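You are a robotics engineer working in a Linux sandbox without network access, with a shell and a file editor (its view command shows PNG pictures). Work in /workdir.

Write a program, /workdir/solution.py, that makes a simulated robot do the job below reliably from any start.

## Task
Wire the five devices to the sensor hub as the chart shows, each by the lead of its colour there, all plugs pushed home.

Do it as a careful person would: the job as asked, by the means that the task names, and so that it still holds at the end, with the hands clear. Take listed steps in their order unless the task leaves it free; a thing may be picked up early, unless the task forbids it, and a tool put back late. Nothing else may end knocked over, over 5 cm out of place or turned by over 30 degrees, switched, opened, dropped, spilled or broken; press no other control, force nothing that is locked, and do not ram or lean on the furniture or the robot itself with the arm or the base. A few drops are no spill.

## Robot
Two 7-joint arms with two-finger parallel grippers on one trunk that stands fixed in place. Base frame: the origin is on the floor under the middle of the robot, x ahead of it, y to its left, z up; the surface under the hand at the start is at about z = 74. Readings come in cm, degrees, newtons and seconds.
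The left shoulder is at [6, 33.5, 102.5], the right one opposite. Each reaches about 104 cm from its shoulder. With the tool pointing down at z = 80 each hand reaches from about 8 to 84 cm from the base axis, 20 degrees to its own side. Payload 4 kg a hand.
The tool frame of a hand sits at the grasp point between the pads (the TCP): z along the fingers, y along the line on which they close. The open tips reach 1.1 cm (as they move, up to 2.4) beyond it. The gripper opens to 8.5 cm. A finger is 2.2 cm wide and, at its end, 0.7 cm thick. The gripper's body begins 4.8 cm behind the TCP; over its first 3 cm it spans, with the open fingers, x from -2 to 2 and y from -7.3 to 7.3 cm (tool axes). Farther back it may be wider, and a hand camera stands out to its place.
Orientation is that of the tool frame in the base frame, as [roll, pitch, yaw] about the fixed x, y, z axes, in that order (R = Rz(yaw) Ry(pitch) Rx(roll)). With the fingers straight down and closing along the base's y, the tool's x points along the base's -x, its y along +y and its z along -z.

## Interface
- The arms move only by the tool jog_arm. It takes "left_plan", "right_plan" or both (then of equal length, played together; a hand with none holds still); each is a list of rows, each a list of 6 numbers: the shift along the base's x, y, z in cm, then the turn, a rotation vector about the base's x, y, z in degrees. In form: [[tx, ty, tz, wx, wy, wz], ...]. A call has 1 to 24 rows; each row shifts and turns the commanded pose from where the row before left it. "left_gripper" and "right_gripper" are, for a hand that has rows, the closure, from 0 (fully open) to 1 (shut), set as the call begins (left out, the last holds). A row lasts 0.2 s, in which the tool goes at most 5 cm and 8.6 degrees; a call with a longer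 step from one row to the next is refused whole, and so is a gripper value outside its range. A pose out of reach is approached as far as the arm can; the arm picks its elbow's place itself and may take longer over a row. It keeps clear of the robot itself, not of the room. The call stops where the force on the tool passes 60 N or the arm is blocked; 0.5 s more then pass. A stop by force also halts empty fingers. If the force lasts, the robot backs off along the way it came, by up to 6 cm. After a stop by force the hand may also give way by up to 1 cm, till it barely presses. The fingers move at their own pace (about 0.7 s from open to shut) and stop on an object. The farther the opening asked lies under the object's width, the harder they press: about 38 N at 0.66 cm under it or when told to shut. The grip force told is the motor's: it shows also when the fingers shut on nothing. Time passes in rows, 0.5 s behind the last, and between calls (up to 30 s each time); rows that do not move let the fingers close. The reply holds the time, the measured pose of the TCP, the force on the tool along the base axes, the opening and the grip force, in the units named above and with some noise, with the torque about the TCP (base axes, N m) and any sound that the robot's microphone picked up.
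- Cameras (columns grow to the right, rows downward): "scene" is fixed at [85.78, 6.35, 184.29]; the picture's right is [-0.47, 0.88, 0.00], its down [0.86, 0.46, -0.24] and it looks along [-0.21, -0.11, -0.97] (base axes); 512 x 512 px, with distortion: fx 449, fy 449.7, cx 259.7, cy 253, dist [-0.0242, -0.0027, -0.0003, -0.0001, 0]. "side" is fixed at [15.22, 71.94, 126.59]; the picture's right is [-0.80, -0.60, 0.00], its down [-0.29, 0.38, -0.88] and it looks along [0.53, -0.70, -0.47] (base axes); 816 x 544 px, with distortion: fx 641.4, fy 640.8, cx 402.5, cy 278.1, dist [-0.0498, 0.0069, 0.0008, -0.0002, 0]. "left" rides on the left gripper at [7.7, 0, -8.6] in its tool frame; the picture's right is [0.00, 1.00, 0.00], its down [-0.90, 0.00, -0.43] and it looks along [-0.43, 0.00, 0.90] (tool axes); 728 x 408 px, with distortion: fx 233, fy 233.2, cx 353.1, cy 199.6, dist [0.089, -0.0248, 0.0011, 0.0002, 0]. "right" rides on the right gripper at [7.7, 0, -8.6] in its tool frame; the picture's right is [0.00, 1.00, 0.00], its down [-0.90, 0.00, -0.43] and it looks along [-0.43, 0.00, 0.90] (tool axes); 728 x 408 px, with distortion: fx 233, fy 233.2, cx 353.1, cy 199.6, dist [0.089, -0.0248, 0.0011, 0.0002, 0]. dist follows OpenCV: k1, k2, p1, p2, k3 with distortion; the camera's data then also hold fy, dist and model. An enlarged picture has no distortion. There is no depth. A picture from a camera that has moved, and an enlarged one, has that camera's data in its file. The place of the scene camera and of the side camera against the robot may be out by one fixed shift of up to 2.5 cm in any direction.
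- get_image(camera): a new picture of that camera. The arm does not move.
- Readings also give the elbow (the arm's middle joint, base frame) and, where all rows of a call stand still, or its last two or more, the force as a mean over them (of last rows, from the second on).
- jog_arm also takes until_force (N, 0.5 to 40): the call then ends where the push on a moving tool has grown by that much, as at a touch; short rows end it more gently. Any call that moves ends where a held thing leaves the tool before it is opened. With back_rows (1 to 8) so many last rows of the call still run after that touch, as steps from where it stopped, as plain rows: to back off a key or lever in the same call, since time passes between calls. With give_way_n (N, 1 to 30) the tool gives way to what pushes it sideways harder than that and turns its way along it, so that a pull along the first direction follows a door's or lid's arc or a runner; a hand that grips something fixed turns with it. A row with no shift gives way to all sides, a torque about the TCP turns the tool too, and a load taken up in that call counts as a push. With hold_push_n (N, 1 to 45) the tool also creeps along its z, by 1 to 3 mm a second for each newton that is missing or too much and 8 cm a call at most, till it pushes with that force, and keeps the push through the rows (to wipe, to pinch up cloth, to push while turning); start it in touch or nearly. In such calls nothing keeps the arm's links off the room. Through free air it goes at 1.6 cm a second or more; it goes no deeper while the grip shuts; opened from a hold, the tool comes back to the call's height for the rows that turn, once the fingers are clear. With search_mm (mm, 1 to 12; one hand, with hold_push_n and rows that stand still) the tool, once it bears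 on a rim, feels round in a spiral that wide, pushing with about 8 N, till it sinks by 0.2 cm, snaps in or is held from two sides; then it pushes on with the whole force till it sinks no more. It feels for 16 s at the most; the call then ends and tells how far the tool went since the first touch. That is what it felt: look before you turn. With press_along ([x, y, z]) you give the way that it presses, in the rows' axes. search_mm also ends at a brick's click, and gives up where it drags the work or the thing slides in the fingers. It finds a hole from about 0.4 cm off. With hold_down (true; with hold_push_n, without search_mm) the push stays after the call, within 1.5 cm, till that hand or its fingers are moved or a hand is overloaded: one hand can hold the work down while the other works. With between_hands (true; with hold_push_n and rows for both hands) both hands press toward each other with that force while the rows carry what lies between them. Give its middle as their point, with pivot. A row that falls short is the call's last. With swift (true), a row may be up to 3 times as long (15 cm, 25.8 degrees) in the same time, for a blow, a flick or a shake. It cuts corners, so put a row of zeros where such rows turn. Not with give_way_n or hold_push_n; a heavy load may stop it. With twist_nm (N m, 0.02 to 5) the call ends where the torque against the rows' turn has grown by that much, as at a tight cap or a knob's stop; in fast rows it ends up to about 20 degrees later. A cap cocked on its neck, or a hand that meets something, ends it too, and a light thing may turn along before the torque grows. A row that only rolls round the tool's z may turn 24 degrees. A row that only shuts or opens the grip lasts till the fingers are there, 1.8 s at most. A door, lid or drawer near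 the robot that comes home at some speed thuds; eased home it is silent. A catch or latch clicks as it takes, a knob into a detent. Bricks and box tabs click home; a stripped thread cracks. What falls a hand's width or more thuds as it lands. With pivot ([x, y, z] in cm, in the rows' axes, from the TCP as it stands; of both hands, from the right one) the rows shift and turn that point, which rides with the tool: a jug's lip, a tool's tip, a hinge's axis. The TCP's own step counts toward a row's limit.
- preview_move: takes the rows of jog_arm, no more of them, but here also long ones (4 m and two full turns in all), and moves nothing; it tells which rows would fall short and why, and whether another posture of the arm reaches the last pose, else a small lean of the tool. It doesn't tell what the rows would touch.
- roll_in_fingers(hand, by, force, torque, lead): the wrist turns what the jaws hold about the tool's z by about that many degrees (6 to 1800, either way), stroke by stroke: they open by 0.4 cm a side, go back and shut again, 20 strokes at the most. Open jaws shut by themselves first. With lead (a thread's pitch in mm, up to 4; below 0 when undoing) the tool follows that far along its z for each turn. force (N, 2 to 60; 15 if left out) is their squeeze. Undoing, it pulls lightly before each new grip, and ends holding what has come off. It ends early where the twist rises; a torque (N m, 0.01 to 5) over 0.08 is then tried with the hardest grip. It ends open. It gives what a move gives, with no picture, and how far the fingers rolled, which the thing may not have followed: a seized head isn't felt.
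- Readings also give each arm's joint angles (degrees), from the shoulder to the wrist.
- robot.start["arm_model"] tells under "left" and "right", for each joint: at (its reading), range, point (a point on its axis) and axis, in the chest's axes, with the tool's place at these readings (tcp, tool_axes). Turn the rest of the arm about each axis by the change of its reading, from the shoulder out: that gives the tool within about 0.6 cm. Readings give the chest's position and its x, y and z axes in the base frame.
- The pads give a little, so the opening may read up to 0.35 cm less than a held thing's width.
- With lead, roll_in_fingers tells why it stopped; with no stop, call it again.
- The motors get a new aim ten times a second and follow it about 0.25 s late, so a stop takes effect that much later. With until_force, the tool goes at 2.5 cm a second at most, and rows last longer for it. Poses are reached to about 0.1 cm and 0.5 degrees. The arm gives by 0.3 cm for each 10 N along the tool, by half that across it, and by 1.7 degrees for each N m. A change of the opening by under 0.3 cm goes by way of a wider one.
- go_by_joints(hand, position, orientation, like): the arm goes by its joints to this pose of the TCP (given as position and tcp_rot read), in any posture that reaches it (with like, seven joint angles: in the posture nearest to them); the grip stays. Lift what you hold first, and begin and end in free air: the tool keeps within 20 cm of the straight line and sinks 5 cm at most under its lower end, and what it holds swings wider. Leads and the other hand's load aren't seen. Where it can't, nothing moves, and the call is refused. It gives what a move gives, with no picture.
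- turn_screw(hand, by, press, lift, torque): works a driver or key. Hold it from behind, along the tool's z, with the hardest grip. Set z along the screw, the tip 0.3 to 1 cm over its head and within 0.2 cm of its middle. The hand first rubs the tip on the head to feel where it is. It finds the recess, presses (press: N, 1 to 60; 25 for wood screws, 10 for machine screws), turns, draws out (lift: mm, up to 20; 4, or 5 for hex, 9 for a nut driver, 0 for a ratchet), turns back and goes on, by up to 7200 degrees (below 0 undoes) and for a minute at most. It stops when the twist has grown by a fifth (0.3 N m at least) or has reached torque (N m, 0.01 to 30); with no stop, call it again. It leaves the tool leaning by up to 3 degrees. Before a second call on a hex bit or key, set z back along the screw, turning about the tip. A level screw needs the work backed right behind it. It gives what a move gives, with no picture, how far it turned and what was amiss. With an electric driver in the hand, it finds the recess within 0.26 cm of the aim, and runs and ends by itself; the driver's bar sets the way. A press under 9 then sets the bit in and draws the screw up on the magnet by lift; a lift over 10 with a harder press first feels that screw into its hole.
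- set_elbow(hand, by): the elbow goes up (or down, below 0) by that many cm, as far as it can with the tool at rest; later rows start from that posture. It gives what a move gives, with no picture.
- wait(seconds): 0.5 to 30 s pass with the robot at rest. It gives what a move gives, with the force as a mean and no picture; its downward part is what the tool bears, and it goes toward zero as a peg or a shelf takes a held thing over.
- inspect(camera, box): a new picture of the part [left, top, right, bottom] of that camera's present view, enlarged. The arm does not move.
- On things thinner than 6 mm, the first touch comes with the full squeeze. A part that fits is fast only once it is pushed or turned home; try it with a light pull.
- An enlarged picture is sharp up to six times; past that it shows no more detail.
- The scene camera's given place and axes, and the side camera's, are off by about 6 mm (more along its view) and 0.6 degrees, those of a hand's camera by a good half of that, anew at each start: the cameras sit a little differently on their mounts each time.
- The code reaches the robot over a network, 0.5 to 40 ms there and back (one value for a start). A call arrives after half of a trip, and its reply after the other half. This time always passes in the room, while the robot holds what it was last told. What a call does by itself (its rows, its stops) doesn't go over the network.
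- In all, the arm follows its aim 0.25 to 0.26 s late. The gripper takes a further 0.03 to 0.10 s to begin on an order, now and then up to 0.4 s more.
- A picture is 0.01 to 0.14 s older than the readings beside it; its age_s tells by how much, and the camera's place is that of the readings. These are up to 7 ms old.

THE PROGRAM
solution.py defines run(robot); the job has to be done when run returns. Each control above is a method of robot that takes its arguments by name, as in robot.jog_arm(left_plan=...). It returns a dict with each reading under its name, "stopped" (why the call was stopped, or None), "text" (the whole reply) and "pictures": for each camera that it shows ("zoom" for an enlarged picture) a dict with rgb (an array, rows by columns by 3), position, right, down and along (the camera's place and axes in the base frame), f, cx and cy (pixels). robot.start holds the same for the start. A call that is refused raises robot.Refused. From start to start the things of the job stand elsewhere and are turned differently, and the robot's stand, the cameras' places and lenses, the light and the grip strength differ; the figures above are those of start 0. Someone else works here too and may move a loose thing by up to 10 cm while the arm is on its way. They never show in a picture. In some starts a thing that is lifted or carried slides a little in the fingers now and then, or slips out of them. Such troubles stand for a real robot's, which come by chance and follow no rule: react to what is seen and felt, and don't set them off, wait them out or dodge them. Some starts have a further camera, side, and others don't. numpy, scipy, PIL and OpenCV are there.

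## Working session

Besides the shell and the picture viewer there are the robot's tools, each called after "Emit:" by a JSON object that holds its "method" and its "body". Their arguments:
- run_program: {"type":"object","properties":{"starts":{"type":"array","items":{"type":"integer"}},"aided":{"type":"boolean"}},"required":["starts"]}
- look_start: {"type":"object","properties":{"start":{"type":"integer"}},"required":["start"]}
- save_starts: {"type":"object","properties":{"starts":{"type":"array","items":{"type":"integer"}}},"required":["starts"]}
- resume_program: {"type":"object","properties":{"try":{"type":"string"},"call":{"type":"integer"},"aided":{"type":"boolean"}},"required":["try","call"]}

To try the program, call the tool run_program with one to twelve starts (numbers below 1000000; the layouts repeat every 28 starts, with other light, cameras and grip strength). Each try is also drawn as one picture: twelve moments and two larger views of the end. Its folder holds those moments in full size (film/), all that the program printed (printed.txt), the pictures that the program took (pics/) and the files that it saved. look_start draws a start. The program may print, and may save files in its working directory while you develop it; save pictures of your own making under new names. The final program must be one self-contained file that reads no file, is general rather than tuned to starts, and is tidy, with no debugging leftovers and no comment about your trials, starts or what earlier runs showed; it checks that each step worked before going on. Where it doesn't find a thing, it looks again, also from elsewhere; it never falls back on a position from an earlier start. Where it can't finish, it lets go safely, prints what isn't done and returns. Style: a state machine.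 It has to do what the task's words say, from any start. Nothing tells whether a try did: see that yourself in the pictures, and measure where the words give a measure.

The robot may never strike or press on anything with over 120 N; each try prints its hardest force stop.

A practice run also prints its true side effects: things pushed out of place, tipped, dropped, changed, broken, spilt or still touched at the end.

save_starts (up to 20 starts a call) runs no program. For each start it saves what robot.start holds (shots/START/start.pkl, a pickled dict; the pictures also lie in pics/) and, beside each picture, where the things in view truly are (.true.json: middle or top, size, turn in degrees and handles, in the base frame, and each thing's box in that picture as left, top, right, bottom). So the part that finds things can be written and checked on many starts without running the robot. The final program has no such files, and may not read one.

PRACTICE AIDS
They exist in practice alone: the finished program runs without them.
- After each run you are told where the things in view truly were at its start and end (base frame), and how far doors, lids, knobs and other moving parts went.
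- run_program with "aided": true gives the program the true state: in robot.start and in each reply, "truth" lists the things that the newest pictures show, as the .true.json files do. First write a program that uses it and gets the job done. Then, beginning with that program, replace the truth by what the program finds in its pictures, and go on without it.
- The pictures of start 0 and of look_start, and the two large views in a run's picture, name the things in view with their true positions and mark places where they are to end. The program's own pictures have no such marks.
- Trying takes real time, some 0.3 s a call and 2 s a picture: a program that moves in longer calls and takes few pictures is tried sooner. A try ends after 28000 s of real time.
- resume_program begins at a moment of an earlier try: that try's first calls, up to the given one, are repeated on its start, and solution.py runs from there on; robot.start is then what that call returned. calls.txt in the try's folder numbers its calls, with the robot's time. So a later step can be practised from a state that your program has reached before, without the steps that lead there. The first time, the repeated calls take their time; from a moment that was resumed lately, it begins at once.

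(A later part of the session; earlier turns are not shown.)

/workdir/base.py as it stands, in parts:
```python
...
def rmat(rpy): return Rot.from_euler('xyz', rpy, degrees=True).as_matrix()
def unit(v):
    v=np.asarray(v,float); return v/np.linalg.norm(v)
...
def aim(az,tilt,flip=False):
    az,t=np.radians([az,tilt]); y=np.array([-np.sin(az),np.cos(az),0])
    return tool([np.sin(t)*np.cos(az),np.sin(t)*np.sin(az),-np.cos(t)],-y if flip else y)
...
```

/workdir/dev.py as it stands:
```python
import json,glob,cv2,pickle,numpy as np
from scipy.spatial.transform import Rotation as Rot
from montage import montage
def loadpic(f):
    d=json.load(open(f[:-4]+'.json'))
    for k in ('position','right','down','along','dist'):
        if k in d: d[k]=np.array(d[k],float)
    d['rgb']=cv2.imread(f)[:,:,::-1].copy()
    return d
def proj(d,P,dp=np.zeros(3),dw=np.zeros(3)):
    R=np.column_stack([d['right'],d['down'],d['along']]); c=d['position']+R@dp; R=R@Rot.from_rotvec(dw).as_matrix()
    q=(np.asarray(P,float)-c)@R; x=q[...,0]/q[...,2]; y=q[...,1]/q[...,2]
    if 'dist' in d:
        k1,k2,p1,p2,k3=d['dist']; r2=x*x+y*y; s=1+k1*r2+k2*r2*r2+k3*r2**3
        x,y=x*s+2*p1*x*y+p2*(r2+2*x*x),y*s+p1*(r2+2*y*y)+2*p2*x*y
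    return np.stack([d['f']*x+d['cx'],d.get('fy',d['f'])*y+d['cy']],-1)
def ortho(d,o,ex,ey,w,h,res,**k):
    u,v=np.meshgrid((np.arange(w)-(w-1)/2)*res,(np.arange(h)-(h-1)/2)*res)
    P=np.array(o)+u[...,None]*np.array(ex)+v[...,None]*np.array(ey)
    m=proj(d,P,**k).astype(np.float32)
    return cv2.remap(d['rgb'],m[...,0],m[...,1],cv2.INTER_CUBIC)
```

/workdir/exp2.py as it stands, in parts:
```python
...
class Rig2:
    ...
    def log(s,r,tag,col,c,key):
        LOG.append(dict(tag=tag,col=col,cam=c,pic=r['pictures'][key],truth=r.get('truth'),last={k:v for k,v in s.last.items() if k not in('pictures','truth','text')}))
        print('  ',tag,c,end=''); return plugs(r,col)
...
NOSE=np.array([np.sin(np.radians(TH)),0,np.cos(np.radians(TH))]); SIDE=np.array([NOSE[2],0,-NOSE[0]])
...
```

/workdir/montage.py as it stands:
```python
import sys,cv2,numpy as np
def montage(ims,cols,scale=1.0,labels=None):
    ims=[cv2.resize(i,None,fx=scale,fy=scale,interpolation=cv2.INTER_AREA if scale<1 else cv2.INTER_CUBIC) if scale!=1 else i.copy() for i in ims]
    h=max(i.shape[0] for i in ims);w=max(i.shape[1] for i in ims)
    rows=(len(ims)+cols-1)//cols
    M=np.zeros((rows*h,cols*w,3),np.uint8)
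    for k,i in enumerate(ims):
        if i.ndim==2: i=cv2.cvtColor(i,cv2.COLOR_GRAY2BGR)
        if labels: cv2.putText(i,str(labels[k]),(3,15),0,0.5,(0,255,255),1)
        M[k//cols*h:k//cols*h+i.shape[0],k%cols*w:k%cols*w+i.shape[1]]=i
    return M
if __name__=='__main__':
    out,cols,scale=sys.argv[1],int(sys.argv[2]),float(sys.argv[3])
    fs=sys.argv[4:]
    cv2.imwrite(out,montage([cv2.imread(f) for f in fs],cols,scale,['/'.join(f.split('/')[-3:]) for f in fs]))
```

View /workdir/v/a.png

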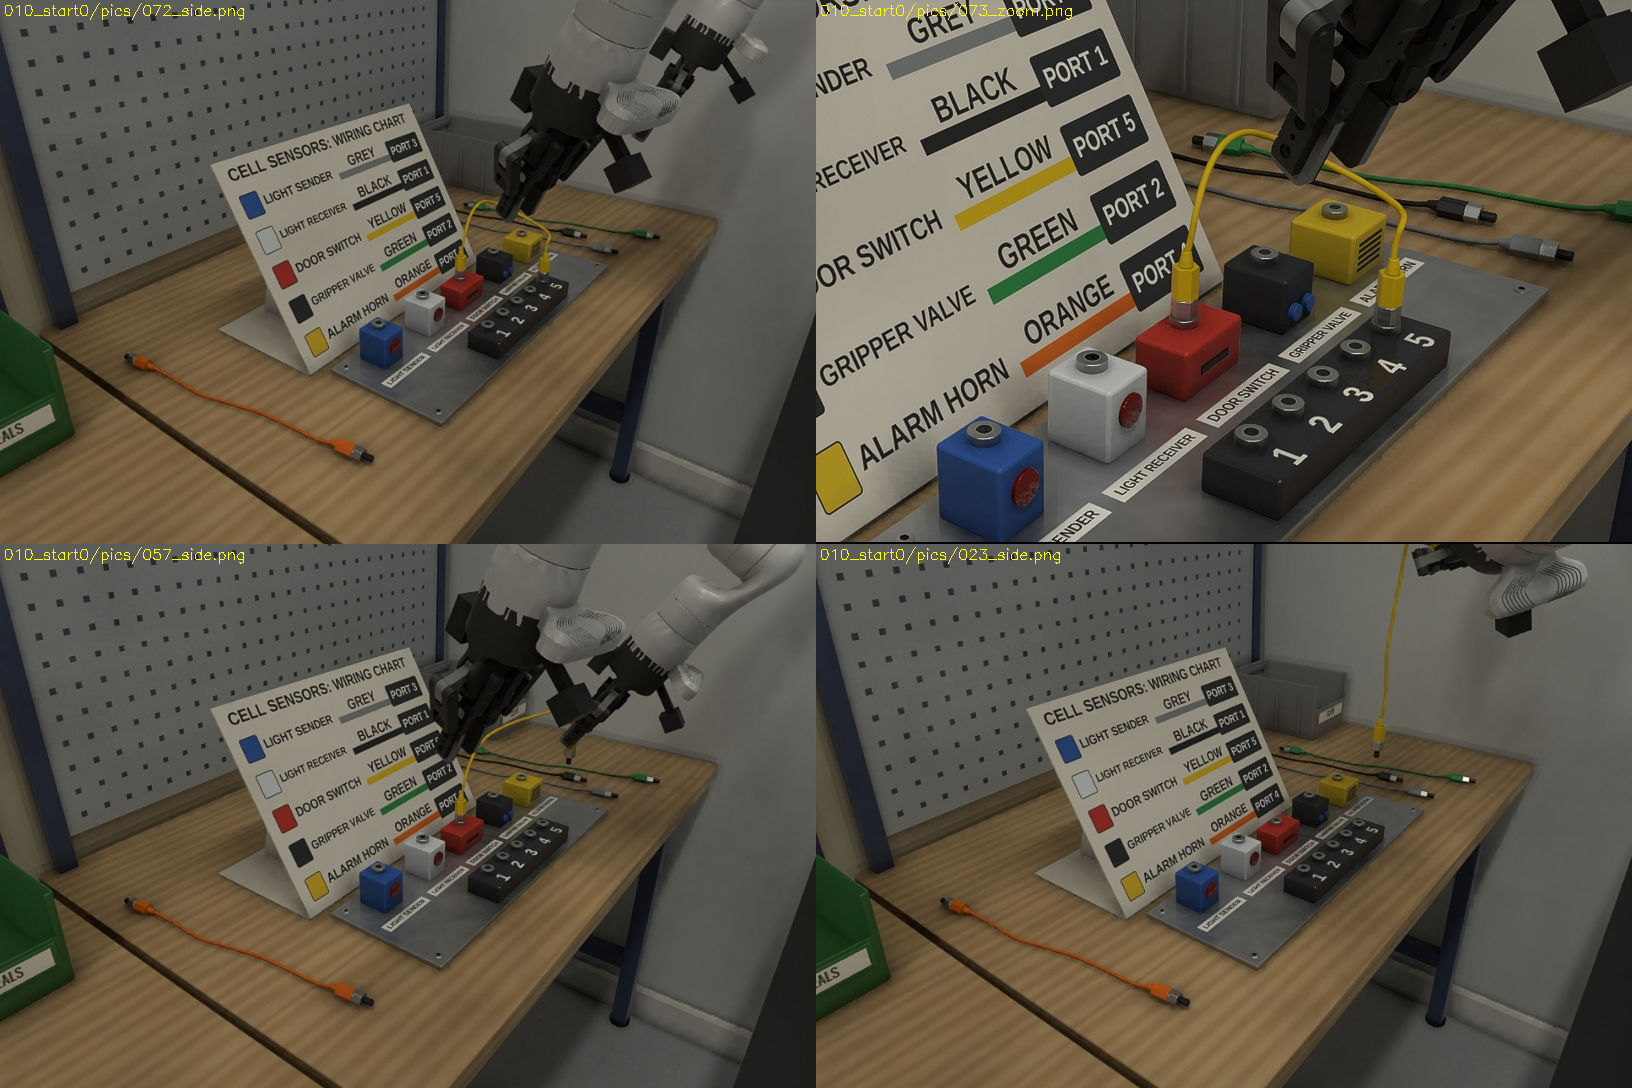

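```bash
cd /workdir
cat > srs.py <<'E'
import numpy as np,pickle
from base import tool,unit,aim,rmat
from scipy.spatial.transform import Rotation as Rot
UP=np.array([0,0,1.])
def srs(side,p,R,sw):
    """approx posture; sw = elbow swivel outward from elbow-up (deg). left-arm sign convention"""
    S=np.array([6,33.5*side,102.5]); W=p-31.0*R[:,2]; d=W-S; r=np.linalg.norm(d); a,b=42.1,31.4
    if r>a+b-.3: return None
    u=d/r; up=unit(UP-u*u[2]); out=np.cross(up,u)*side
    c=(a*a+r*r-b*b)/(2*a*r); E=S+a*(c*u+np.sqrt(1-c*c)*(np.cos(np.radians(sw))*up+np.sin(np.radians(sw))*out))
    ua=unit(E-S); f=unit(W-E); z=R[:,2]
    outer=unit(f-z*(f@z)); j7=np.degrees(np.arctan2(-side*np.cross(outer,R[:,0])@-z*-1*-1,outer@R[:,0]))
    return dict(j1=np.degrees(np.arctan2(ua[1]*side,ua[0])),j2=np.degrees(np.arccos(ua[2])),j4=np.degrees(np.arccos(ua@f)),j6=np.degrees(np.arccos(f@z)),j7=j7,E=E,W=W)
def swivel(side,p,R,E):
    S=np.array([6,33.5*side,102.5]); W=p-31.0*R[:,2]; u=unit(W-S); up=unit(UP-u*u[2]); out=np.cross(up,u)*side
    return np.degrees(np.arctan2((E-S)@out,(E-S)@up))
def fmt(o): return 'none' if o is None else ' '.join('%s %4.0f'%(k,o[k]) for k in ('j1','j2','j4','j6','j7'))+' E%s W%s'%(o['E'].round(),o['W'].round())
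if __name__=='__main__':
    L=pickle.load(open('runs/010_start0/log.pkl','rb')); prev={}
    for e in L:
        l=e['last']
        for h,sd in (('left',1),('right',-1)):
            p=np.array(l[h+'_position']);R=rmat(l[h+'_tcp_rot'])
            if h in prev and np.linalg.norm(prev[h]-p)<1: continue
            prev[h]=p; sw=swivel(sd,p,R,np.array(l[h+'_elbow']))
            print(e['col'],e['tag'],h,'sw %.0f'%sw,np.round(l[h+'_joint angles']).astype(int),fmt(srs(sd,p,R,sw)))
E
python3 srs.py
```

```text
yellow find left sw 23 [  2  34 -37  75  20  78 142] j1   -1 j2   33 j4   76 j6   78 j7  140 E[ 29.  33. 138.] W[ 53.  13. 131.]
yellow find right sw 42 [ -72   24 -125   87   33   85  151] j1   77 j2   23 j4   88 j6   85 j7  150 E[ 10. -50. 141.] W[ 29. -26. 150.]
yellow lying left sw 17 [-20  27 -35 119  23  41 148] j1   21 j2   27 j4  120 j6   41 j7  147 E[ 24.  40. 140.] W[ 41.  29. 117.]
yellow collar left sw 19 [-22  25 -39  92  17  69 157] j1   22 j2   24 j4   93 j6   69 j7  155 E[ 22.  40. 141.] W[ 49.  29. 130.]
yellow offer left sw 10 [ 74 -12  32 132  18 -15 151] j1  102 j2   11 j4  131 j6   15 j7  -23 E[  4.  42. 144.] W[ 22.  21. 128.]
yellow offer right sw 56 [-10  30 -84  47  24 104 162] j1   12 j2   29 j4   48 j6  104 j7  161 E[ 26. -38. 139.] W[ 42. -17. 157.]
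yellow cage right sw 54 [-14  32 -85  60  24  92 160] j1   15 j2   31 j4   61 j6   93 j7  158 E[ 27. -39. 138.] W[ 43. -15. 151.]
yellow hang left sw 11 [176 -16 133 124  49  15 136] j1   -8 j2   16 j4  122 j6   16 j7  134 E[ 17.  32. 143.] W[ 30.  13. 121.]
yellow cage left sw 35 [176 -35 113 110  74  37 116] j1   -0 j2   34 j4  108 j6   39 j7  116 E[ 30.  33. 137.] W[ 35.   6. 122.]
yellow held left sw 44 [175 -54 122  97  87  36 120] j1    1 j2   53 j4   95 j6   37 j7  119 E[ 40.  34. 128.] W[ 48.   8. 113.]
yellow held right sw 23 [-40  20 -69 124  56  21 134] j1   42 j2   19 j4  125 j6   22 j7  131 E[ 16. -43. 142.] W[ 34. -25. 123.]
yellow over left sw 45 [176 -57 123 100 100  35 108] j1    1 j2   56 j4   98 j6   37 j7  109 E[ 41.  34. 126.] W[ 47.   8. 109.]
yellow seated left sw 44 [171 -53 120 107  99  36 106] j1    5 j2   52 j4  105 j6   37 j7  106 E[ 39.  36. 128.] W[ 44.  11. 111.]
yellow half left sw 40 [117 -29  74 115  48  59 130] j1   60 j2   28 j4  113 j6   59 j7  129 E[ 16.  50. 140.] W[ 34.  26. 132.]
yellow half right sw 12 [  9  19 -34 122  72  28  89] j1   -9 j2   18 j4  123 j6   29 j7   89 E[ 19. -32. 142.] W[ 32. -14. 120.]
yellow held right sw 15 [ 15  31 -25 124 106  26  58] j1  -13 j2   31 j4  124 j6   28 j7   59 E[ 27. -28. 138.] W[ 35. -14. 111.]
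yellow over right sw 16 [ 14  35 -26 124 112  29  52] j1  -14 j2   35 j4  125 j6   30 j7   52 E[ 29. -28. 137.] W[ 35. -14. 109.]
yellow seated right sw 13 [ 15  27 -27 129 106  28  55] j1  -15 j2   27 j4  129 j6   29 j7   55 E[ 24. -28. 140.] W[ 31. -15. 113.]
green find left sw 45 [119 -25  53  88  37  88 140] j1   57 j2   24 j4   86 j6   89 j7  139 E[ 15.  48. 141.] W[ 29.  21. 150.]
green find right sw 17 [-67  13 -96 118  28  42 152] j1   73 j2   12 j4  119 j6   42 j7  149 E[  9. -42. 144.] W[ 31. -25. 130.]
green lying right sw 10 [-30  31 -18 106  14  45  18] j1   30 j2   31 j4  107 j6   45 j7   16 E[ 24. -44. 139.] W[ 47. -46. 116.]
green collar right sw 12 [-26  30 -21  80  10  72  18] j1   26 j2   29 j4   81 j6   72 j7   16 E[ 24. -42. 139.] W[ 54. -44. 130.]
green offer left sw 58 [176 -33  94  45  29 104 158] j1   -0 j2   32 j4   42 j6  105 j7  157 E[ 28.  33. 138.] W[ 43.  12. 157.]
green offer right sw -16 [ -22  -16  -32  132 -106   44   96] j1 -158 j2   17 j4  133 j6   43 j7   96 E[ -5. -29. 143.] W[ 22. -26. 128.]
green cage left sw 57 [172 -34  92  58  29  94 154] j1    4 j2   34 j4   55 j6   95 j7  153 E[ 30.  35. 137.] W[ 43.  10. 151.]
green hang right sw 11 [160 -13 125 128  30  11 161] j1    7 j2   13 j4  126 j6   12 j7  155 E[ 15. -35. 144.] W[ 30. -18. 122.]
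green cage right sw 21 [171 -24 124 116  56  23 134] j1    2 j2   23 j4  114 j6   23 j7  133 E[ 23. -34. 141.] W[ 35. -12. 122.]
green held left sw 25 [172 -27 119 114  69  35 109] j1    2 j2   26 j4  112 j6   36 j7  108 E[ 24.  34. 140.] W[ 34.  10. 123.]
green held right sw 30 [160 -43 133 108  72  16 139] j1   16 j2   42 j4  107 j6   17 j7  137 E[ 33. -41. 134.] W[ 48. -23. 113.]
green over right sw 25 [164 -43 140 110  84  11 127] j1   12 j2   43 j4  108 j6   12 j7  125 E[ 34. -39. 133.] W[ 48. -23. 110.]
green seated right sw 32 [154 -42 128 115  86  17 126] j1   21 j2   41 j4  114 j6   18 j7  125 E[ 32. -44. 134.] W[ 45. -25. 113.]
green half left sw 66 [175 -57  89 114  94  84  77] j1    2 j2   56 j4  112 j6   85 j7   77 E[ 41.  35. 126.] W[ 32.   5. 120.]
green half right sw 36 [102 -26  72 116  40  53 145] j1   74 j2   25 j4  114 j6   54 j7  143 E[ 11. -50. 141.] W[ 34. -31. 132.]
green over left sw 63 [175 -58  95 115  97  78  76] j1    2 j2   57 j4  113 j6   80 j7   76 E[ 41.  35. 125.] W[ 33.   6. 117.]
green seated left sw 63 [174 -54  88 116  89  82  78] j1    3 j2   53 j4  113 j6   83 j7   77 E[ 40.  35. 128.] W[ 31.   6. 121.]
black find left sw 70 [138 -37  49  87  52 102 127] j1   39 j2   36 j4   86 j6  103 j7  125 E[ 25.  49. 137.] W[ 29.  21. 150.]
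black find right sw 27 [109 -21  72 120  38  47 140] j1   66 j2   19 j4  119 j6   48 j7  138 E[ 12. -46. 142.] W[ 31. -25. 130.]
black lying right sw 48 [139 -55 116  89  52  69 154] j1   37 j2   54 j4   88 j6   70 j7  153 E[ 33. -54. 127.] W[ 58. -38. 117.]
black collar right sw 52 [152 -54 115  56  47  93 166] j1   25 j2   53 j4   54 j6   94 j7  165 E[ 37. -48. 128.] W[ 66. -37. 129.]
black offer left sw 69 [176 -36  85  46  36 106 154] j1    1 j2   35 j4   44 j6  107 j7  152 E[ 30.  34. 137.] W[ 42.  12. 156.]
black offer right sw 19 [ 73 -19  37 134  39 -13 138] j1  104 j2   18 j4  134 j6   13 j7  -36 E[  3. -46. 143.] W[ 22. -26. 128.]
black cage left sw 66 [172 -39  84  59  37  96 150] j1    4 j2   38 j4   56 j6   97 j7  149 E[ 32.  36. 136.] W[ 43.  10. 151.]
```

```bash
cd /workdir && python3 montage.py v/a.png 4 0.6 $(for i in 0 1 2 3 4 5 6 7 8 9 10 11 12 13 14 15 16 17 18 19 20 21 22 23 24 25 26 27; do echo shots/$i/pics/000_left.png; done) && cat ba0.py ba1.py
```

```text
from dev import *
from scipy.optimize import least_squares
fs=sorted(glob.glob('runs/004_start0/pics/*left.png'))[-6:]
D=[loadpic(f) for f in fs]
obs={0:{0:(328,203),1:(288,203),2:(247,203),3:(203,203),4:(159,203),5:(440,300),6:(344,300),8:(150,301),9:(49,302)},
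1:{0:(471,205),1:(429,205),2:(388,205),3:(348,205),4:(307,205),5:(594,310),7:(386,296),8:(294,299)},
2:{0:(372,235),1:(355,206),2:(336,175),3:(316,142),4:(294,106),5:(349,356),6:(306,293),7:(261,220),8:(198,141),9:(122,40)},
3:{0:(386,147),1:(366,181),2:(348,211),3:(331,239),4:(315,266),5:(552,90),6:(480,184),7:(421,254),8:(377,320)},
4:{0:(407,125),1:(367,125),2:(328,125),3:(289,125),4:(248,124),5:(516,220),6:(420,220),7:(330,216),8:(239,219),9:(143,218)},
5:{0:(422,274),1:(371,274),2:(320,274)}}
def fit(obs):
    def res(x):
        P=x[6:].reshape(-1,3); r=[]
        for i,o in obs.items():
            for k,uv in o.items(): r+=list(proj(D[i],P[k],x[:3],x[3:6])-uv)
        return np.r_[r,x[:3]/0.4*0.2,x[3:6]/0.006*0.2]
    x0=np.r_[np.zeros(6),np.array([[55,7.2-3.6*i,77.5] for i in range(5)]+[[63,18-9*i,79] for i in range(5)]).ravel()]
    s=least_squares(res,x0,loss='soft_l1'); print(np.sqrt(np.mean(s.fun**2)),s.x[:3].round(2),np.degrees(s.x[3:6]).round(2)); return s.x
x=fit(obs)
for it in range(3):
    P=x[6:].reshape(-1,3); tiles=[]
    for i,o in obs.items():
        for k in o:
            t=ortho(D[i],P[k],[1,0,0],[0,1,0],81,81,0.03,dp=x[:3],dw=x[3:6]); g=t.astype(np.float32).mean(2)
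            gx=cv2.Sobel(g,cv2.CV_32F,1,0);gy=cv2.Sobel(g,cv2.CV_32F,0,1)
            u,v=np.meshgrid(np.arange(-22,23),np.arange(-22,23)); r=np.hypot(u,v)+1e-6; w=np.exp(-((r*0.03-0.42)/0.05)**2).astype(np.float32)
            m=np.hypot(gx,gy)+20
            sc=cv2.filter2D(gx/np.sqrt(m),-1,(w*u/r).astype(np.float32))+cv2.filter2D(gy/np.sqrt(m),-1,(w*v/r).astype(np.float32))
            sc=cv2.resize(sc[30:51,30:51],(210,210),interpolation=cv2.INTER_CUBIC); a,b=np.unravel_index(sc.argmax(),sc.shape)
            o[k]=proj(D[i],P[k]+np.array([b-104.5,a-104.5,0])*0.003,x[:3],x[3:6]); tiles.append(t[:,:,::-1])
    x=fit(obs)
P=x[6:].reshape(-1,3); print(P.round(2)); print(np.diff(P,axis=0).round(2))
cv2.imwrite('v/a.png',montage(tiles,13,1.3))
np.save('ba0.npy',x)
from dev import *
from scipy.optimize import least_squares
np.set_printoptions(suppress=True,precision=2)
fs=sorted(glob.glob('runs/004_start0/pics/*left.png'))[-6:]+['runs/003_start0/pics/%s_left.png'%k for k in ('000','010','015','012')]+['runs/005_start0/pics/032_left.png']
D=[loadpic(f) for f in fs]
vis=[[0,1,2,3,4,5,6,8,9],[0,1,2,3,4,5,7,8],range(10),range(9),range(10),[0,1,2],[0,1,2,3,4,5,6,7,8],[0,1,2,3,4,6,7,9],[0,1,2,3,4,5,6,7,8,9],[0,1,2,3,4],[6,7,9]]
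x=np.load('ba0.npy'); obs={i:{k:None for k in v} for i,v in enumerate(vis)}
def fit(x0):
    def res(x):
        P=x[6:].reshape(-1,3); r=[]
        for i,o in obs.items():
            for k,uv in o.items(): r+=list(proj(D[i],P[k],x[:3],x[3:6])-uv)
        return np.r_[r,x[:3]/0.5*0.1,x[3:6]/0.006*0.1]
    s=least_squares(res,x0,loss='soft_l1',f_scale=0.2); print(np.sqrt(np.mean(s.fun**2)),s.x[:3].round(2),np.degrees(s.x[3:6]).round(2)); return s.x
for it in range(4):
    P=x[6:].reshape(-1,3); tiles=[]
    for i,o in obs.items():
        for k in o:
            t=ortho(D[i],P[k],[1,0,0],[0,1,0],101,101,0.03,dp=x[:3],dw=x[3:6]); g=t.astype(np.float32).mean(2)
            gx=cv2.Sobel(g,cv2.CV_32F,1,0);gy=cv2.Sobel(g,cv2.CV_32F,0,1)
            u,v=np.meshgrid(np.arange(-22,23),np.arange(-22,23)); r=np.hypot(u,v)+1e-6; w=np.exp(-((r*0.03-0.45)/0.05)**2).astype(np.float32)
            m=np.hypot(gx,gy)+20
            sc=cv2.filter2D(gx/np.sqrt(m),-1,(w*u/r).astype(np.float32))+cv2.filter2D(gy/np.sqrt(m),-1,(w*v/r).astype(np.float32))
            sc=cv2.resize(sc[20:81,20:81],(610,610),interpolation=cv2.INTER_CUBIC); a,b=np.unravel_index(sc.argmax(),sc.shape)
            o[k]=proj(D[i],P[k]+np.array([b-304.5,a-304.5,0])*0.003,x[:3],x[3:6]); tiles.append(t[:,:,::-1])
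    x=fit(x)
P=x[6:].reshape(-1,3); print(P.round(2))
cv2.imwrite('v/a.png',montage(tiles,14,0.8))
np.save('ba1.npy',x)
```

View /workdir/v/a.png

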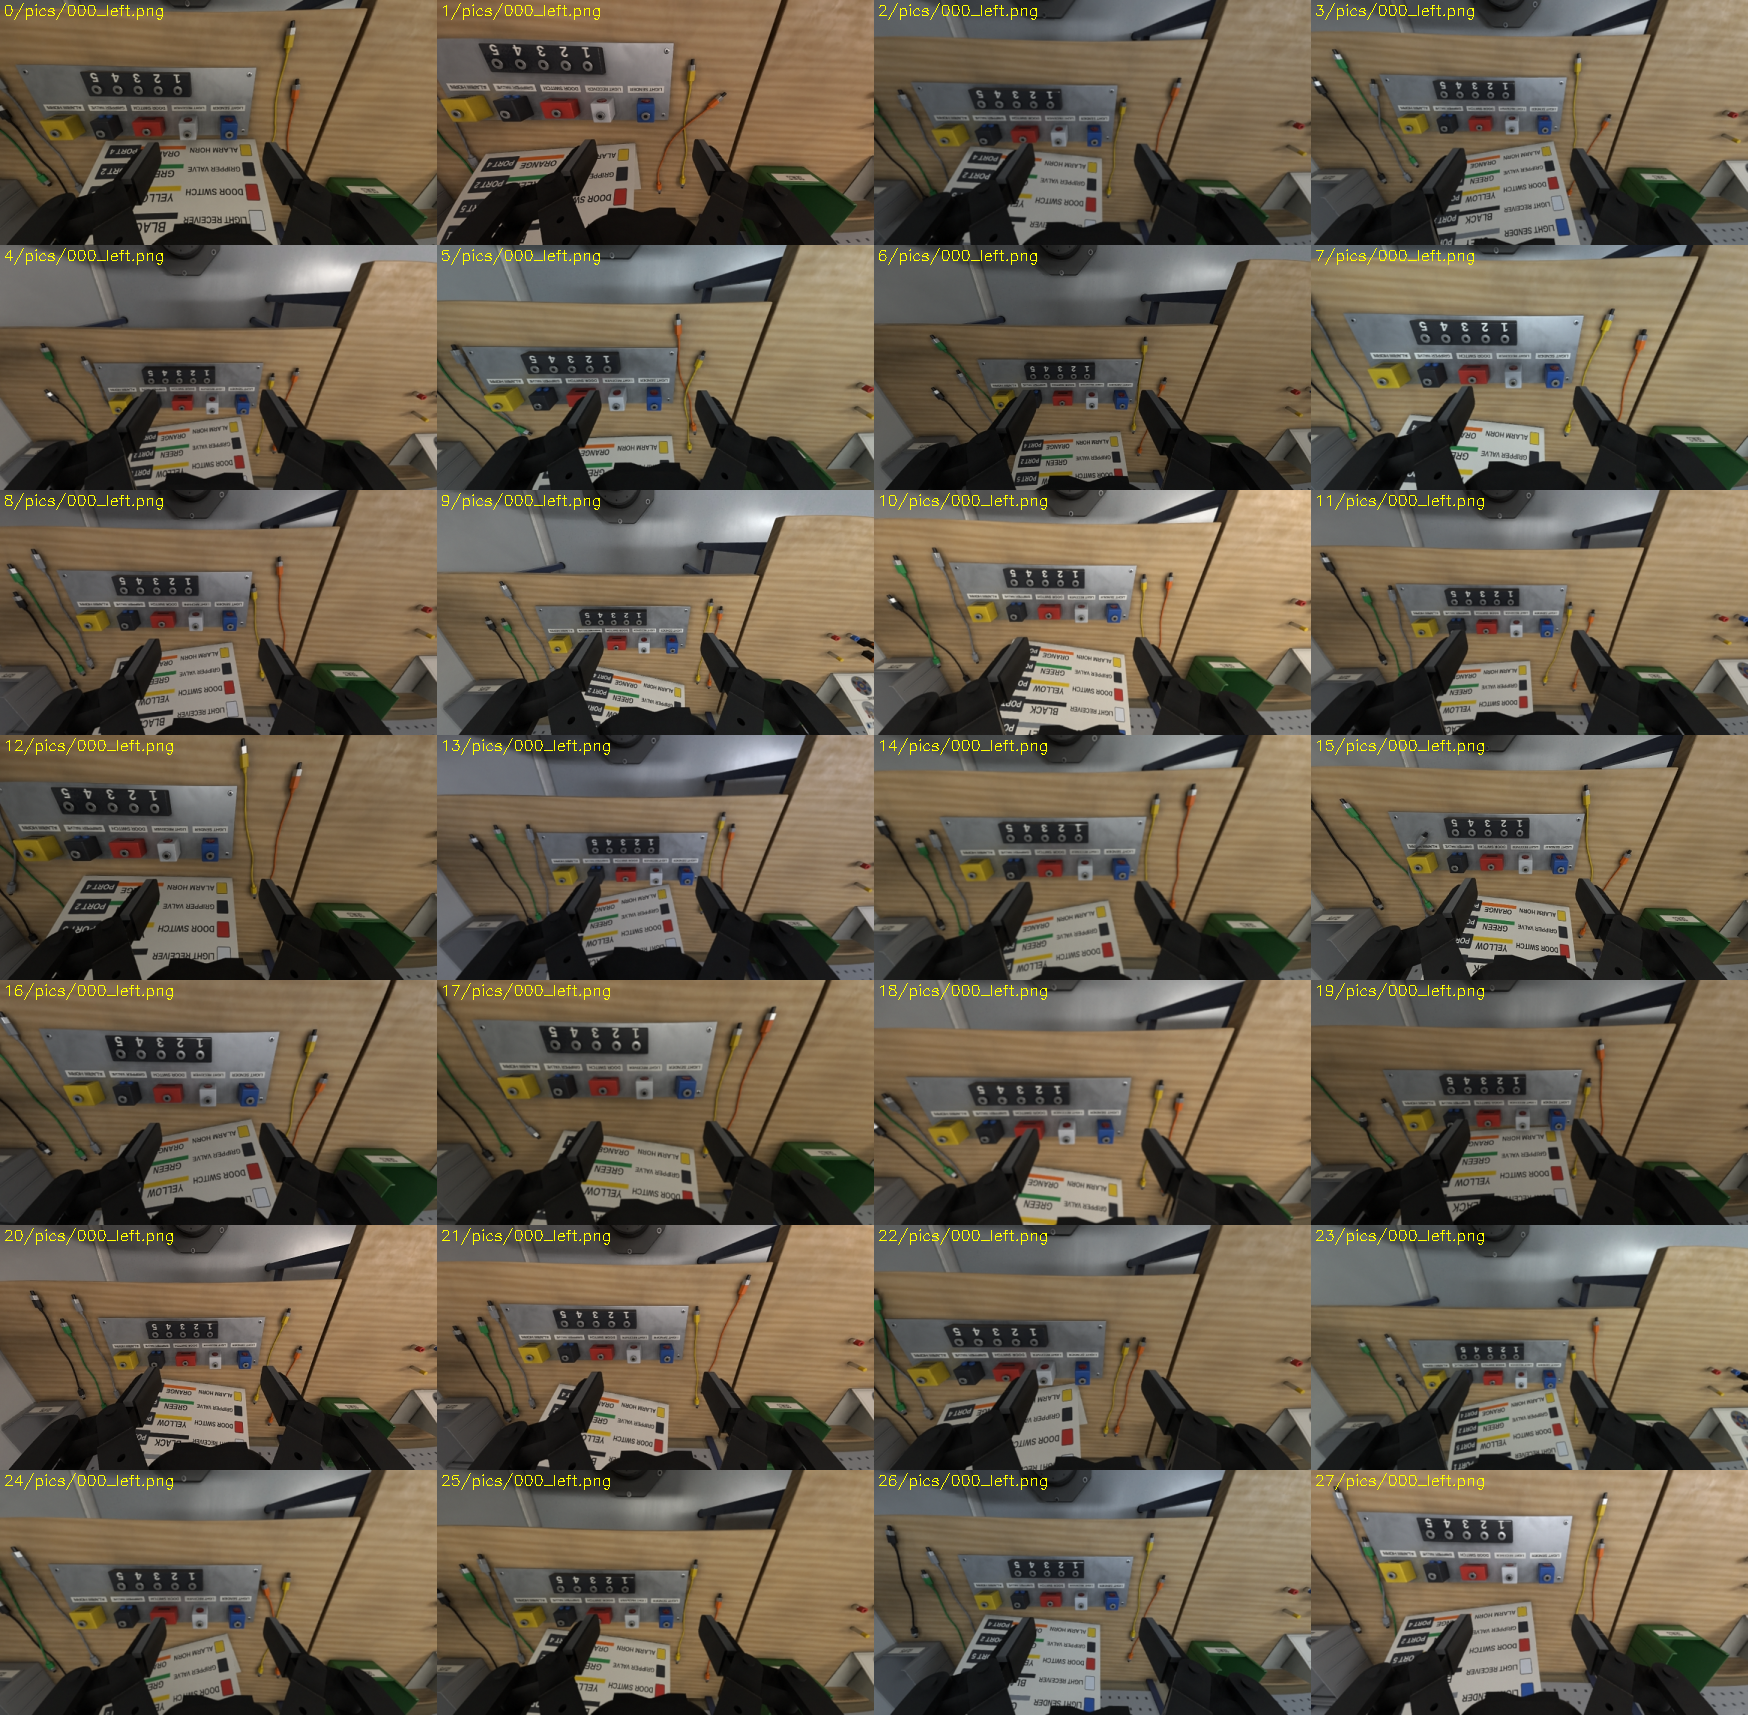

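```bash
cd /workdir && cat > t_hub.py <<'E'
from dev import *
import time
from base import pj
def flat(d,o,ex,ey,w,h,res):
    return ortho(d,o,ex,ey,w,h,res)
def find_hub(d):
    res=0.15; best=(-1,)
    g=ortho(d,[55,0,78.3],[1,0,0],[0,1,0],int(60/res),int(80/res),res).astype(np.float32).mean(2)
    u,v=np.meshgrid(np.arange(-20,21)*res,np.arange(-75,76)*res)
    for yaw in np.arange(-24,25,1.5):
        c,s=np.cos(np.radians(yaw)),np.sin(np.radians(yaw))
        u,v=np.meshgrid(np.arange(-40,41)*res,np.arange(-75,76)*res)
        a,b=c*u+s*v,-s*u+c*v
        r=np.hypot(a,(b+2.1)%4.2-2.1); m=(abs(b)<10.3)&(abs(a)<1.3)
        t=((r>0.45)&(r<0.95))*1.0; t=cv2.GaussianBlur(t,(0,0),0.8); t=(t-t[m].mean())*m
        m=m.astype(np.float32); n=m.sum()
        g2=np.sqrt(g)
        num=cv2.filter2D(g2,-1,t.astype(np.float32)); s1=cv2.filter2D(g2,-1,m); s2=cv2.filter2D(g2*g2,-1,m)
        sc=num/np.sqrt((s2-s1*s1/n+0.1*n)*(t*t).sum())
        i,j=np.unravel_index(sc.argmax(),sc.shape)
        if sc[i,j]>best[0]: best=(sc[i,j],55+(j-(g.shape[1]-1)/2)*res,(i-(g.shape[0]-1)/2)*res,yaw)
    return best
out=[]
for k in range(28):
    s=pickle.load(open('shots/%d/start.pkl'%k,'rb')); t=time.time()
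    r=[find_hub(s['pictures'][h]) for h in ('left','right')]
    T=json.load(open('shots/%d/pics/000_scene.true.json'%k)); T=T['things'] if isinstance(T,dict) else T
    print(k,np.round(r,2).tolist(),'%.1f'%(time.time()-t),sorted({round(t['centre'][2],1) for t in T if 'plug' in t['name']}))
    out.append(max(r))
np.save('hubs.npy',out)
E
python3 t_hub.py
```

```text
0 [[0.88, 52.52, -2.7, 0.0], [0.87, 52.82, -2.55, 0.0]] 4.8 [74.7]
1 [[0.78, 47.72, -7.5, 0.0], [0.78, 47.58, -7.8, 0.0]] 4.9 [74.7, 74.8]
2 [[0.91, 52.68, 7.35, 0.0], [0.75, 52.38, 6.6, 0.0]] 5.6 [74.7]
3 [[0.87, 48.02, -3.3, 0.0], [0.88, 48.02, -2.4, 0.0]] 5.5 [74.7, 74.8]
4 [[0.85, 57.78, 7.35, 0.0], [0.79, 57.32, 7.35, 0.0]] 6.4 [74.7, 74.8]
5 [[0.74, 57.92, 2.85, 0.0], [0.77, 58.08, 2.55, 0.0]] 6.6 [74.7, 74.8]
6 [[0.82, 57.92, 7.5, 0.0], [0.85, 58.22, 7.35, 0.0]] 5.2 [74.7]
7 [[0.86, 52.52, 2.7, 0.0], [0.85, 52.98, 2.85, 0.0]] 4.7 [74.7, 74.8]
8 [[0.88, 48.32, -2.7, 0.0], [0.83, 48.02, -2.55, 0.0]] 5.6 [74.7]
9 [[0.84, 57.62, 7.8, 0.0], [0.63, 58.08, 6.3, 0.0]] 6.0 [74.7]
10 [[0.85, 47.88, -3.15, 0.0], [0.91, 47.72, -2.7, 0.0]] 5.7 [74.7, 74.8]
11 [[0.88, 52.52, 1.95, 0.0], [0.89, 52.82, 2.1, 0.0]] 6.1 [74.7]
12 [[0.85, 47.88, -2.7, 0.0], [0.77, 47.72, -2.85, 0.0]] 5.6 [74.7, 74.8]
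13 [[0.84, 52.38, 7.65, 0.0], [0.79, 52.52, 7.35, 0.0]] 5.6 [74.7]
14 [[0.88, 48.02, 2.1, 0.0], [0.91, 47.28, 2.25, 0.0]] 5.2 [74.7]
15 [[0.85, 52.68, 12.9, 0.0], [0.85, 52.52, 12.15, 0.0]] 5.2 [74.7, 75.5]
16 [[0.85, 47.72, 7.5, 0.0], [0.84, 47.72, 7.8, 0.0]] 5.6 [74.7]
17 [[0.87, 47.42, 2.85, 0.0], [0.8, 48.18, 2.25, 0.0]] 6.1 [74.7]
18 [[0.84, 58.22, 2.55, 0.0], [0.78, 57.48, 1.8, 0.0]] 5.6 [74.7]
19 [[0.9, 57.32, 7.2, 0.0], [0.83, 57.78, 7.05, 0.0]] 5.2 [74.7, 74.8]
20 [[0.84, 52.68, 2.4, 0.0], [0.89, 52.82, 2.25, 0.0]] 5.2 [74.7]
21 [[0.87, 48.18, -2.25, 0.0], [0.71, 47.72, -3.15, 0.0]] 5.9 [74.7]
22 [[0.84, 57.62, -2.7, 0.0], [0.79, 57.78, -2.25, 0.0]] 6.0 [74.7]
23 [[0.84, 57.92, 7.05, 0.0], [0.81, 57.32, 7.35, 0.0]] 5.0 [74.7]
24 [[0.86, 58.08, 2.7, 0.0], [0.76, 58.08, 2.25, 0.0]] 6.0 [74.7, 74.8]
25 [[0.85, 52.68, -2.55, 0.0], [0.84, 52.68, -2.85, 0.0]] 5.3 [74.7]
26 [[0.89, 47.88, 7.5, 0.0], [0.91, 48.02, 8.1, 0.0]] 5.6 [74.7]
27 [[0.88, 42.92, 12.3, 0.0], [0.86, 42.62, 12.45, 0.0]] 6.0 [74.7, 74.8]
```

```bash
cd /workdir && cat > t_station.py <<'E'
from srs import *
np.set_printoptions(precision=2,suppress=True)
TH=np.radians(35); NOSE=np.array([np.sin(TH),0,np.cos(TH)]); SIDE=np.array([NOSE[2],0,-NOSE[0]])
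def hold(n,f):
    f=unit(f-n*(f@n)); z=np.cos(TH)*n+np.sin(TH)*f; x=np.sin(TH)*n-np.cos(TH)*f
    return np.column_stack([x,np.cross(z,x),z])
for T in ([45,2,119],[49,2,119]):
  for al in (-60,-75,-90):
    for be in (10,20):
      for ga in (20,30):
        T=np.array(T,float)
        R0=aim(al,90-be); za=R0[:,2]; down=R0[:,0]; back=np.cross(down,za); back*=-np.sign(back[0])
        n=np.cos(np.radians(ga))*down+np.sin(np.radians(ga))*back
        Ra=np.column_stack([-n,np.cross(za,-n),za]); pa=T-1.15*n-1.8*za
        fb=np.cross(n,za); fb*=np.sign(fb[0]); Rb=hold(n,fb); pb=T-Rb@(5.3*NOSE-.75*SIDE)
        print(T,al,be,ga,'n',n,'| A',fmt(srs(1,pa,Ra,30)),'| B',fmt(srs(-1,pb,Rb,40)))
E
python3 t_station.py
```

```text
[ 45.   2. 119.] -60 10 20 n [-0.38 -0.03 -0.93] | A j1   77 j2   22 j4  129 j6   25 j7  125 E[ 10.  49. 142.] W[ 29.  30. 126.] | B j1  -11 j2   29 j4   45 j6   99 j7  153 E[ 26. -30. 139.] W[ 42.  -7. 154.]
[ 45.   2. 119.] -60 10 30 n [-0.51 -0.12 -0.85] | A j1   76 j2   22 j4  129 j6   26 j7  115 E[ 10.  49. 142.] W[ 29.  30. 126.] | B j1  -28 j2   39 j4   17 j6  120 j7  161 E[ 29. -21. 135.] W[ 48.  -4. 154.]
[ 45.   2. 119.] -60 20 20 n [-0.46  0.11 -0.88] | A j1   82 j2   21 j4  120 j6   17 j7   72 E[  8.  48. 142.] W[ 30.  29. 131.] | B j1    0 j2   29 j4   50 j6   92 j7  155 E[ 26. -34. 139.] W[ 45. -12. 152.]
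[ 45.   2. 119.] -60 20 30 n [-0.58  0.01 -0.81] | A j1   81 j2   21 j4  120 j6   17 j7   62 E[  8.  48. 142.] W[ 30.  29. 131.] | B j1  -16 j2   37 j4   28 j6  112 j7  159 E[ 30. -26. 136.] W[ 51.  -9. 153.]
[ 45.   2. 119.] -75 10 20 n [-0.37  0.07 -0.93] | A j1   61 j2   24 j4  118 j6   43 j7  102 E[ 14.  48. 141.] W[ 37.  33. 126.] | B j1  -11 j2   28 j4   48 j6   99 j7  136 E[ 25. -30. 140.] W[ 40.  -6. 154.]
[ 45.   2. 119.] -75 10 30 n [-0.52  0.02 -0.85] | A j1   61 j2   24 j4  118 j6   43 j7   92 E[ 14.  48. 141.] W[ 37.  33. 126.] | B j1  -24 j2   36 j4   26 j6  114 j7  144 E[ 28. -23. 137.] W[ 46.  -4. 154.]
[ 45.   2. 119.] -75 20 20 n [-0.41  0.22 -0.88] | A j1   65 j2   22 j4  111 j6   40 j7   76 E[ 13.  48. 142.] W[ 37.  32. 131.] | B j1    5 j2   26 j4   57 j6   88 j7  137 E[ 24. -35. 140.] W[ 41. -11. 152.]
[ 45.   2. 119.] -75 20 30 n [-0.56  0.16 -0.81] | A j1   64 j2   22 j4  111 j6   40 j7   67 E[ 13.  48. 142.] W[ 38.  32. 131.] | B j1   -9 j2   32 j4   40 j6  102 j7  143 E[ 28. -30. 138.] W[ 47. -10. 153.]
[ 45.   2. 119.] -90 10 20 n [-0.34  0.16 -0.93] | A j1   44 j2   29 j4  105 j6   60 j7   94 E[ 21.  48. 139.] W[ 45.  34. 126.] | B j1  -13 j2   27 j4   49 j6  100 j7  119 E[ 25. -29. 140.] W[ 38.  -4. 154.]
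[ 45.   2. 119.] -90 10 30 n [-0.5   0.15 -0.85] | A j1   44 j2   29 j4  104 j6   60 j7   84 E[ 21.  48. 139.] W[ 46.  34. 126.] | B j1  -22 j2   34 j4   32 j6  111 j7  127 E[ 28. -25. 138.] W[ 44.  -4. 154.]
[ 45.   2. 119.] -90 20 20 n [-0.34  0.32 -0.88] | A j1   45 j2   26 j4   98 j6   59 j7   78 E[ 19.  47. 140.] W[ 45.  32. 131.] | B j1    6 j2   24 j4   61 j6   86 j7  118 E[ 23. -35. 141.] W[ 38. -10. 152.]
[ 45.   2. 119.] -90 20 30 n [-0.5   0.3  -0.81] | A j1   45 j2   26 j4   98 j6   59 j7   68 E[ 19.  47. 140.] W[ 46.  32. 131.] | B j1   -4 j2   29 j4   48 j6   96 j7  126 E[ 26. -32. 139.] W[ 44. -10. 153.]
[ 49.   2. 119.] -60 10 20 n [-0.38 -0.03 -0.93] | A j1   65 j2   22 j4  124 j6   26 j7  122 E[ 13.  48. 141.] W[ 33.  30. 126.] | B j1  -16 j2   33 j4   35 j6  103 j7  159 E[ 28. -27. 138.] W[ 46.  -7. 154.]
[ 49.   2. 119.] -60 10 30 n [-0.51 -0.12 -0.85] | A j1   64 j2   23 j4  123 j6   27 j7  112 E[ 13.  48. 141.] W[ 33.  30. 126.] | B none
[ 49.   2. 119.] -60 20 20 n [-0.46  0.11 -0.88] | A j1   69 j2   21 j4  115 j6   19 j7   72 E[ 11.  48. 142.] W[ 34.  29. 131.] | B j1   -6 j2   33 j4   40 j6   97 j7  160 E[ 29. -31. 138.] W[ 49. -12. 152.]
[ 49.   2. 119.] -60 20 30 n [-0.58  0.01 -0.81] | A j1   69 j2   21 j4  115 j6   19 j7   63 E[ 12.  48. 142.] W[ 34.  29. 131.] | B none
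[ 49.   2. 119.] -75 10 20 n [-0.37  0.07 -0.93] | A j1   51 j2   26 j4  112 j6   44 j7  100 E[ 18.  48. 140.] W[ 41.  33. 126.] | B j1  -16 j2   32 j4   39 j6  101 j7  142 E[ 27. -27. 138.] W[ 44.  -6. 154.]
[ 49.   2. 119.] -75 10 30 n [-0.52  0.02 -0.85] | A j1   51 j2   26 j4  112 j6   44 j7   90 E[ 18.  48. 140.] W[ 41.  33. 126.] | B none
[ 49.   2. 119.] -75 20 20 n [-0.41  0.22 -0.88] | A j1   53 j2   23 j4  105 j6   41 j7   75 E[ 16.  47. 141.] W[ 41.  32. 131.] | B j1   -2 j2   29 j4   49 j6   90 j7  142 E[ 26. -33. 139.] W[ 45. -11. 152.]
[ 49.   2. 119.] -75 20 30 n [-0.56  0.16 -0.81] | A j1   53 j2   24 j4  104 j6   41 j7   66 E[ 16.  47. 141.] W[ 42.  32. 131.] | B j1  -16 j2   38 j4   26 j6  109 j7  148 E[ 31. -27. 136.] W[ 51. -10. 153.]
[ 49.   2. 119.] -90 10 20 n [-0.34  0.16 -0.93] | A j1   38 j2   32 j4   97 j6   62 j7   91 E[ 24.  47. 138.] W[ 49.  34. 126.] | B j1  -18 j2   31 j4   40 j6  102 j7  125 E[ 27. -27. 139.] W[ 42.  -4. 154.]
[ 49.   2. 119.] -90 10 30 n [-0.5   0.15 -0.85] | A j1   37 j2   32 j4   97 j6   62 j7   81 E[ 24.  47. 138.] W[ 50.  34. 126.] | B j1  -29 j2   41 j4   13 j6  119 j7  136 E[ 30. -20. 134.] W[ 48.  -4. 154.]
[ 49.   2. 119.] -90 20 20 n [-0.34  0.32 -0.88] | A j1   37 j2   29 j4   91 j6   61 j7   76 E[ 22.  46. 139.] W[ 49.  32. 131.] | B j1    0 j2   27 j4   54 j6   88 j7  123 E[ 25. -34. 140.] W[ 42. -10. 152.]
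[ 49.   2. 119.] -90 20 30 n [-0.5   0.3  -0.81] | A j1   37 j2   29 j4   91 j6   61 j7   67 E[ 22.  46. 139.] W[ 50.  32. 131.] | B j1  -10 j2   33 j4   38 j6  100 j7  131 E[ 29. -30. 138.] W[ 48. -10. 153.]
```

```bash
cd /workdir && cat > t.py <<'E'
from dev import *
H=np.load('hubs.npy'); ims=[]
for k in (0,1,15,27,4,22):
    s=pickle.load(open('shots/%d/start.pkl'%k,'rb'))
    ims.append(s['pictures']['right']['rgb'][:,:,::-1].copy()); 
    ims.append(s['pictures']['scene']['rgb'][52:460,:,::-1].copy()); print(k,s['right_elbow'],H[k])
cv2.imwrite('v/a.png',montage(ims,4,0.7))
ims=[]
for k in range(28):
    s=pickle.load(open('shots/%d/start.pkl'%k,'rb'))
    im=ortho(s['pictures']['right'],[60,-20,74],[0,-1,0],[-1,0,0],300,200,0.5)[:,:,::-1].copy()
    for y in (-50,-60,-70,-80): cv2.line(im,(int(150+(-20-y)*2),0),(int(150+(-20-y)*2),200),(0,0,255),1)
    for x in (30,40): cv2.line(im,(0,100+(60-x)*2),(300,100+(60-x)*2),(0,0,255),1)
    ims.append(im)
cv2.imwrite('v/b.png',montage(ims,6,1,['%d %.0f %.0f'%(k,H[k][1],H[k][2]) for k in range(28)]))
E
python3 t.py
```

```text
0 [23.65, -47.8, 137.97] [ 0.87503215 52.525      -2.7         0.        ]
1 [26.51, -19.59, 136.69] [ 0.77816682 47.575      -7.8         0.        ]
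15 [19.9, -31.74, 142.34] [ 0.84997153 52.675      12.9         0.        ]
27 [17.57, -35.68, 142.72] [ 0.88137751 42.925      12.3         0.        ]
4 [16.36, -38.89, 142.89] [ 0.85088644 57.775       7.35        0.        ]
22 [24.08, -42.83, 139.31] [ 0.8440287 57.625     -2.7        0.       ]
```

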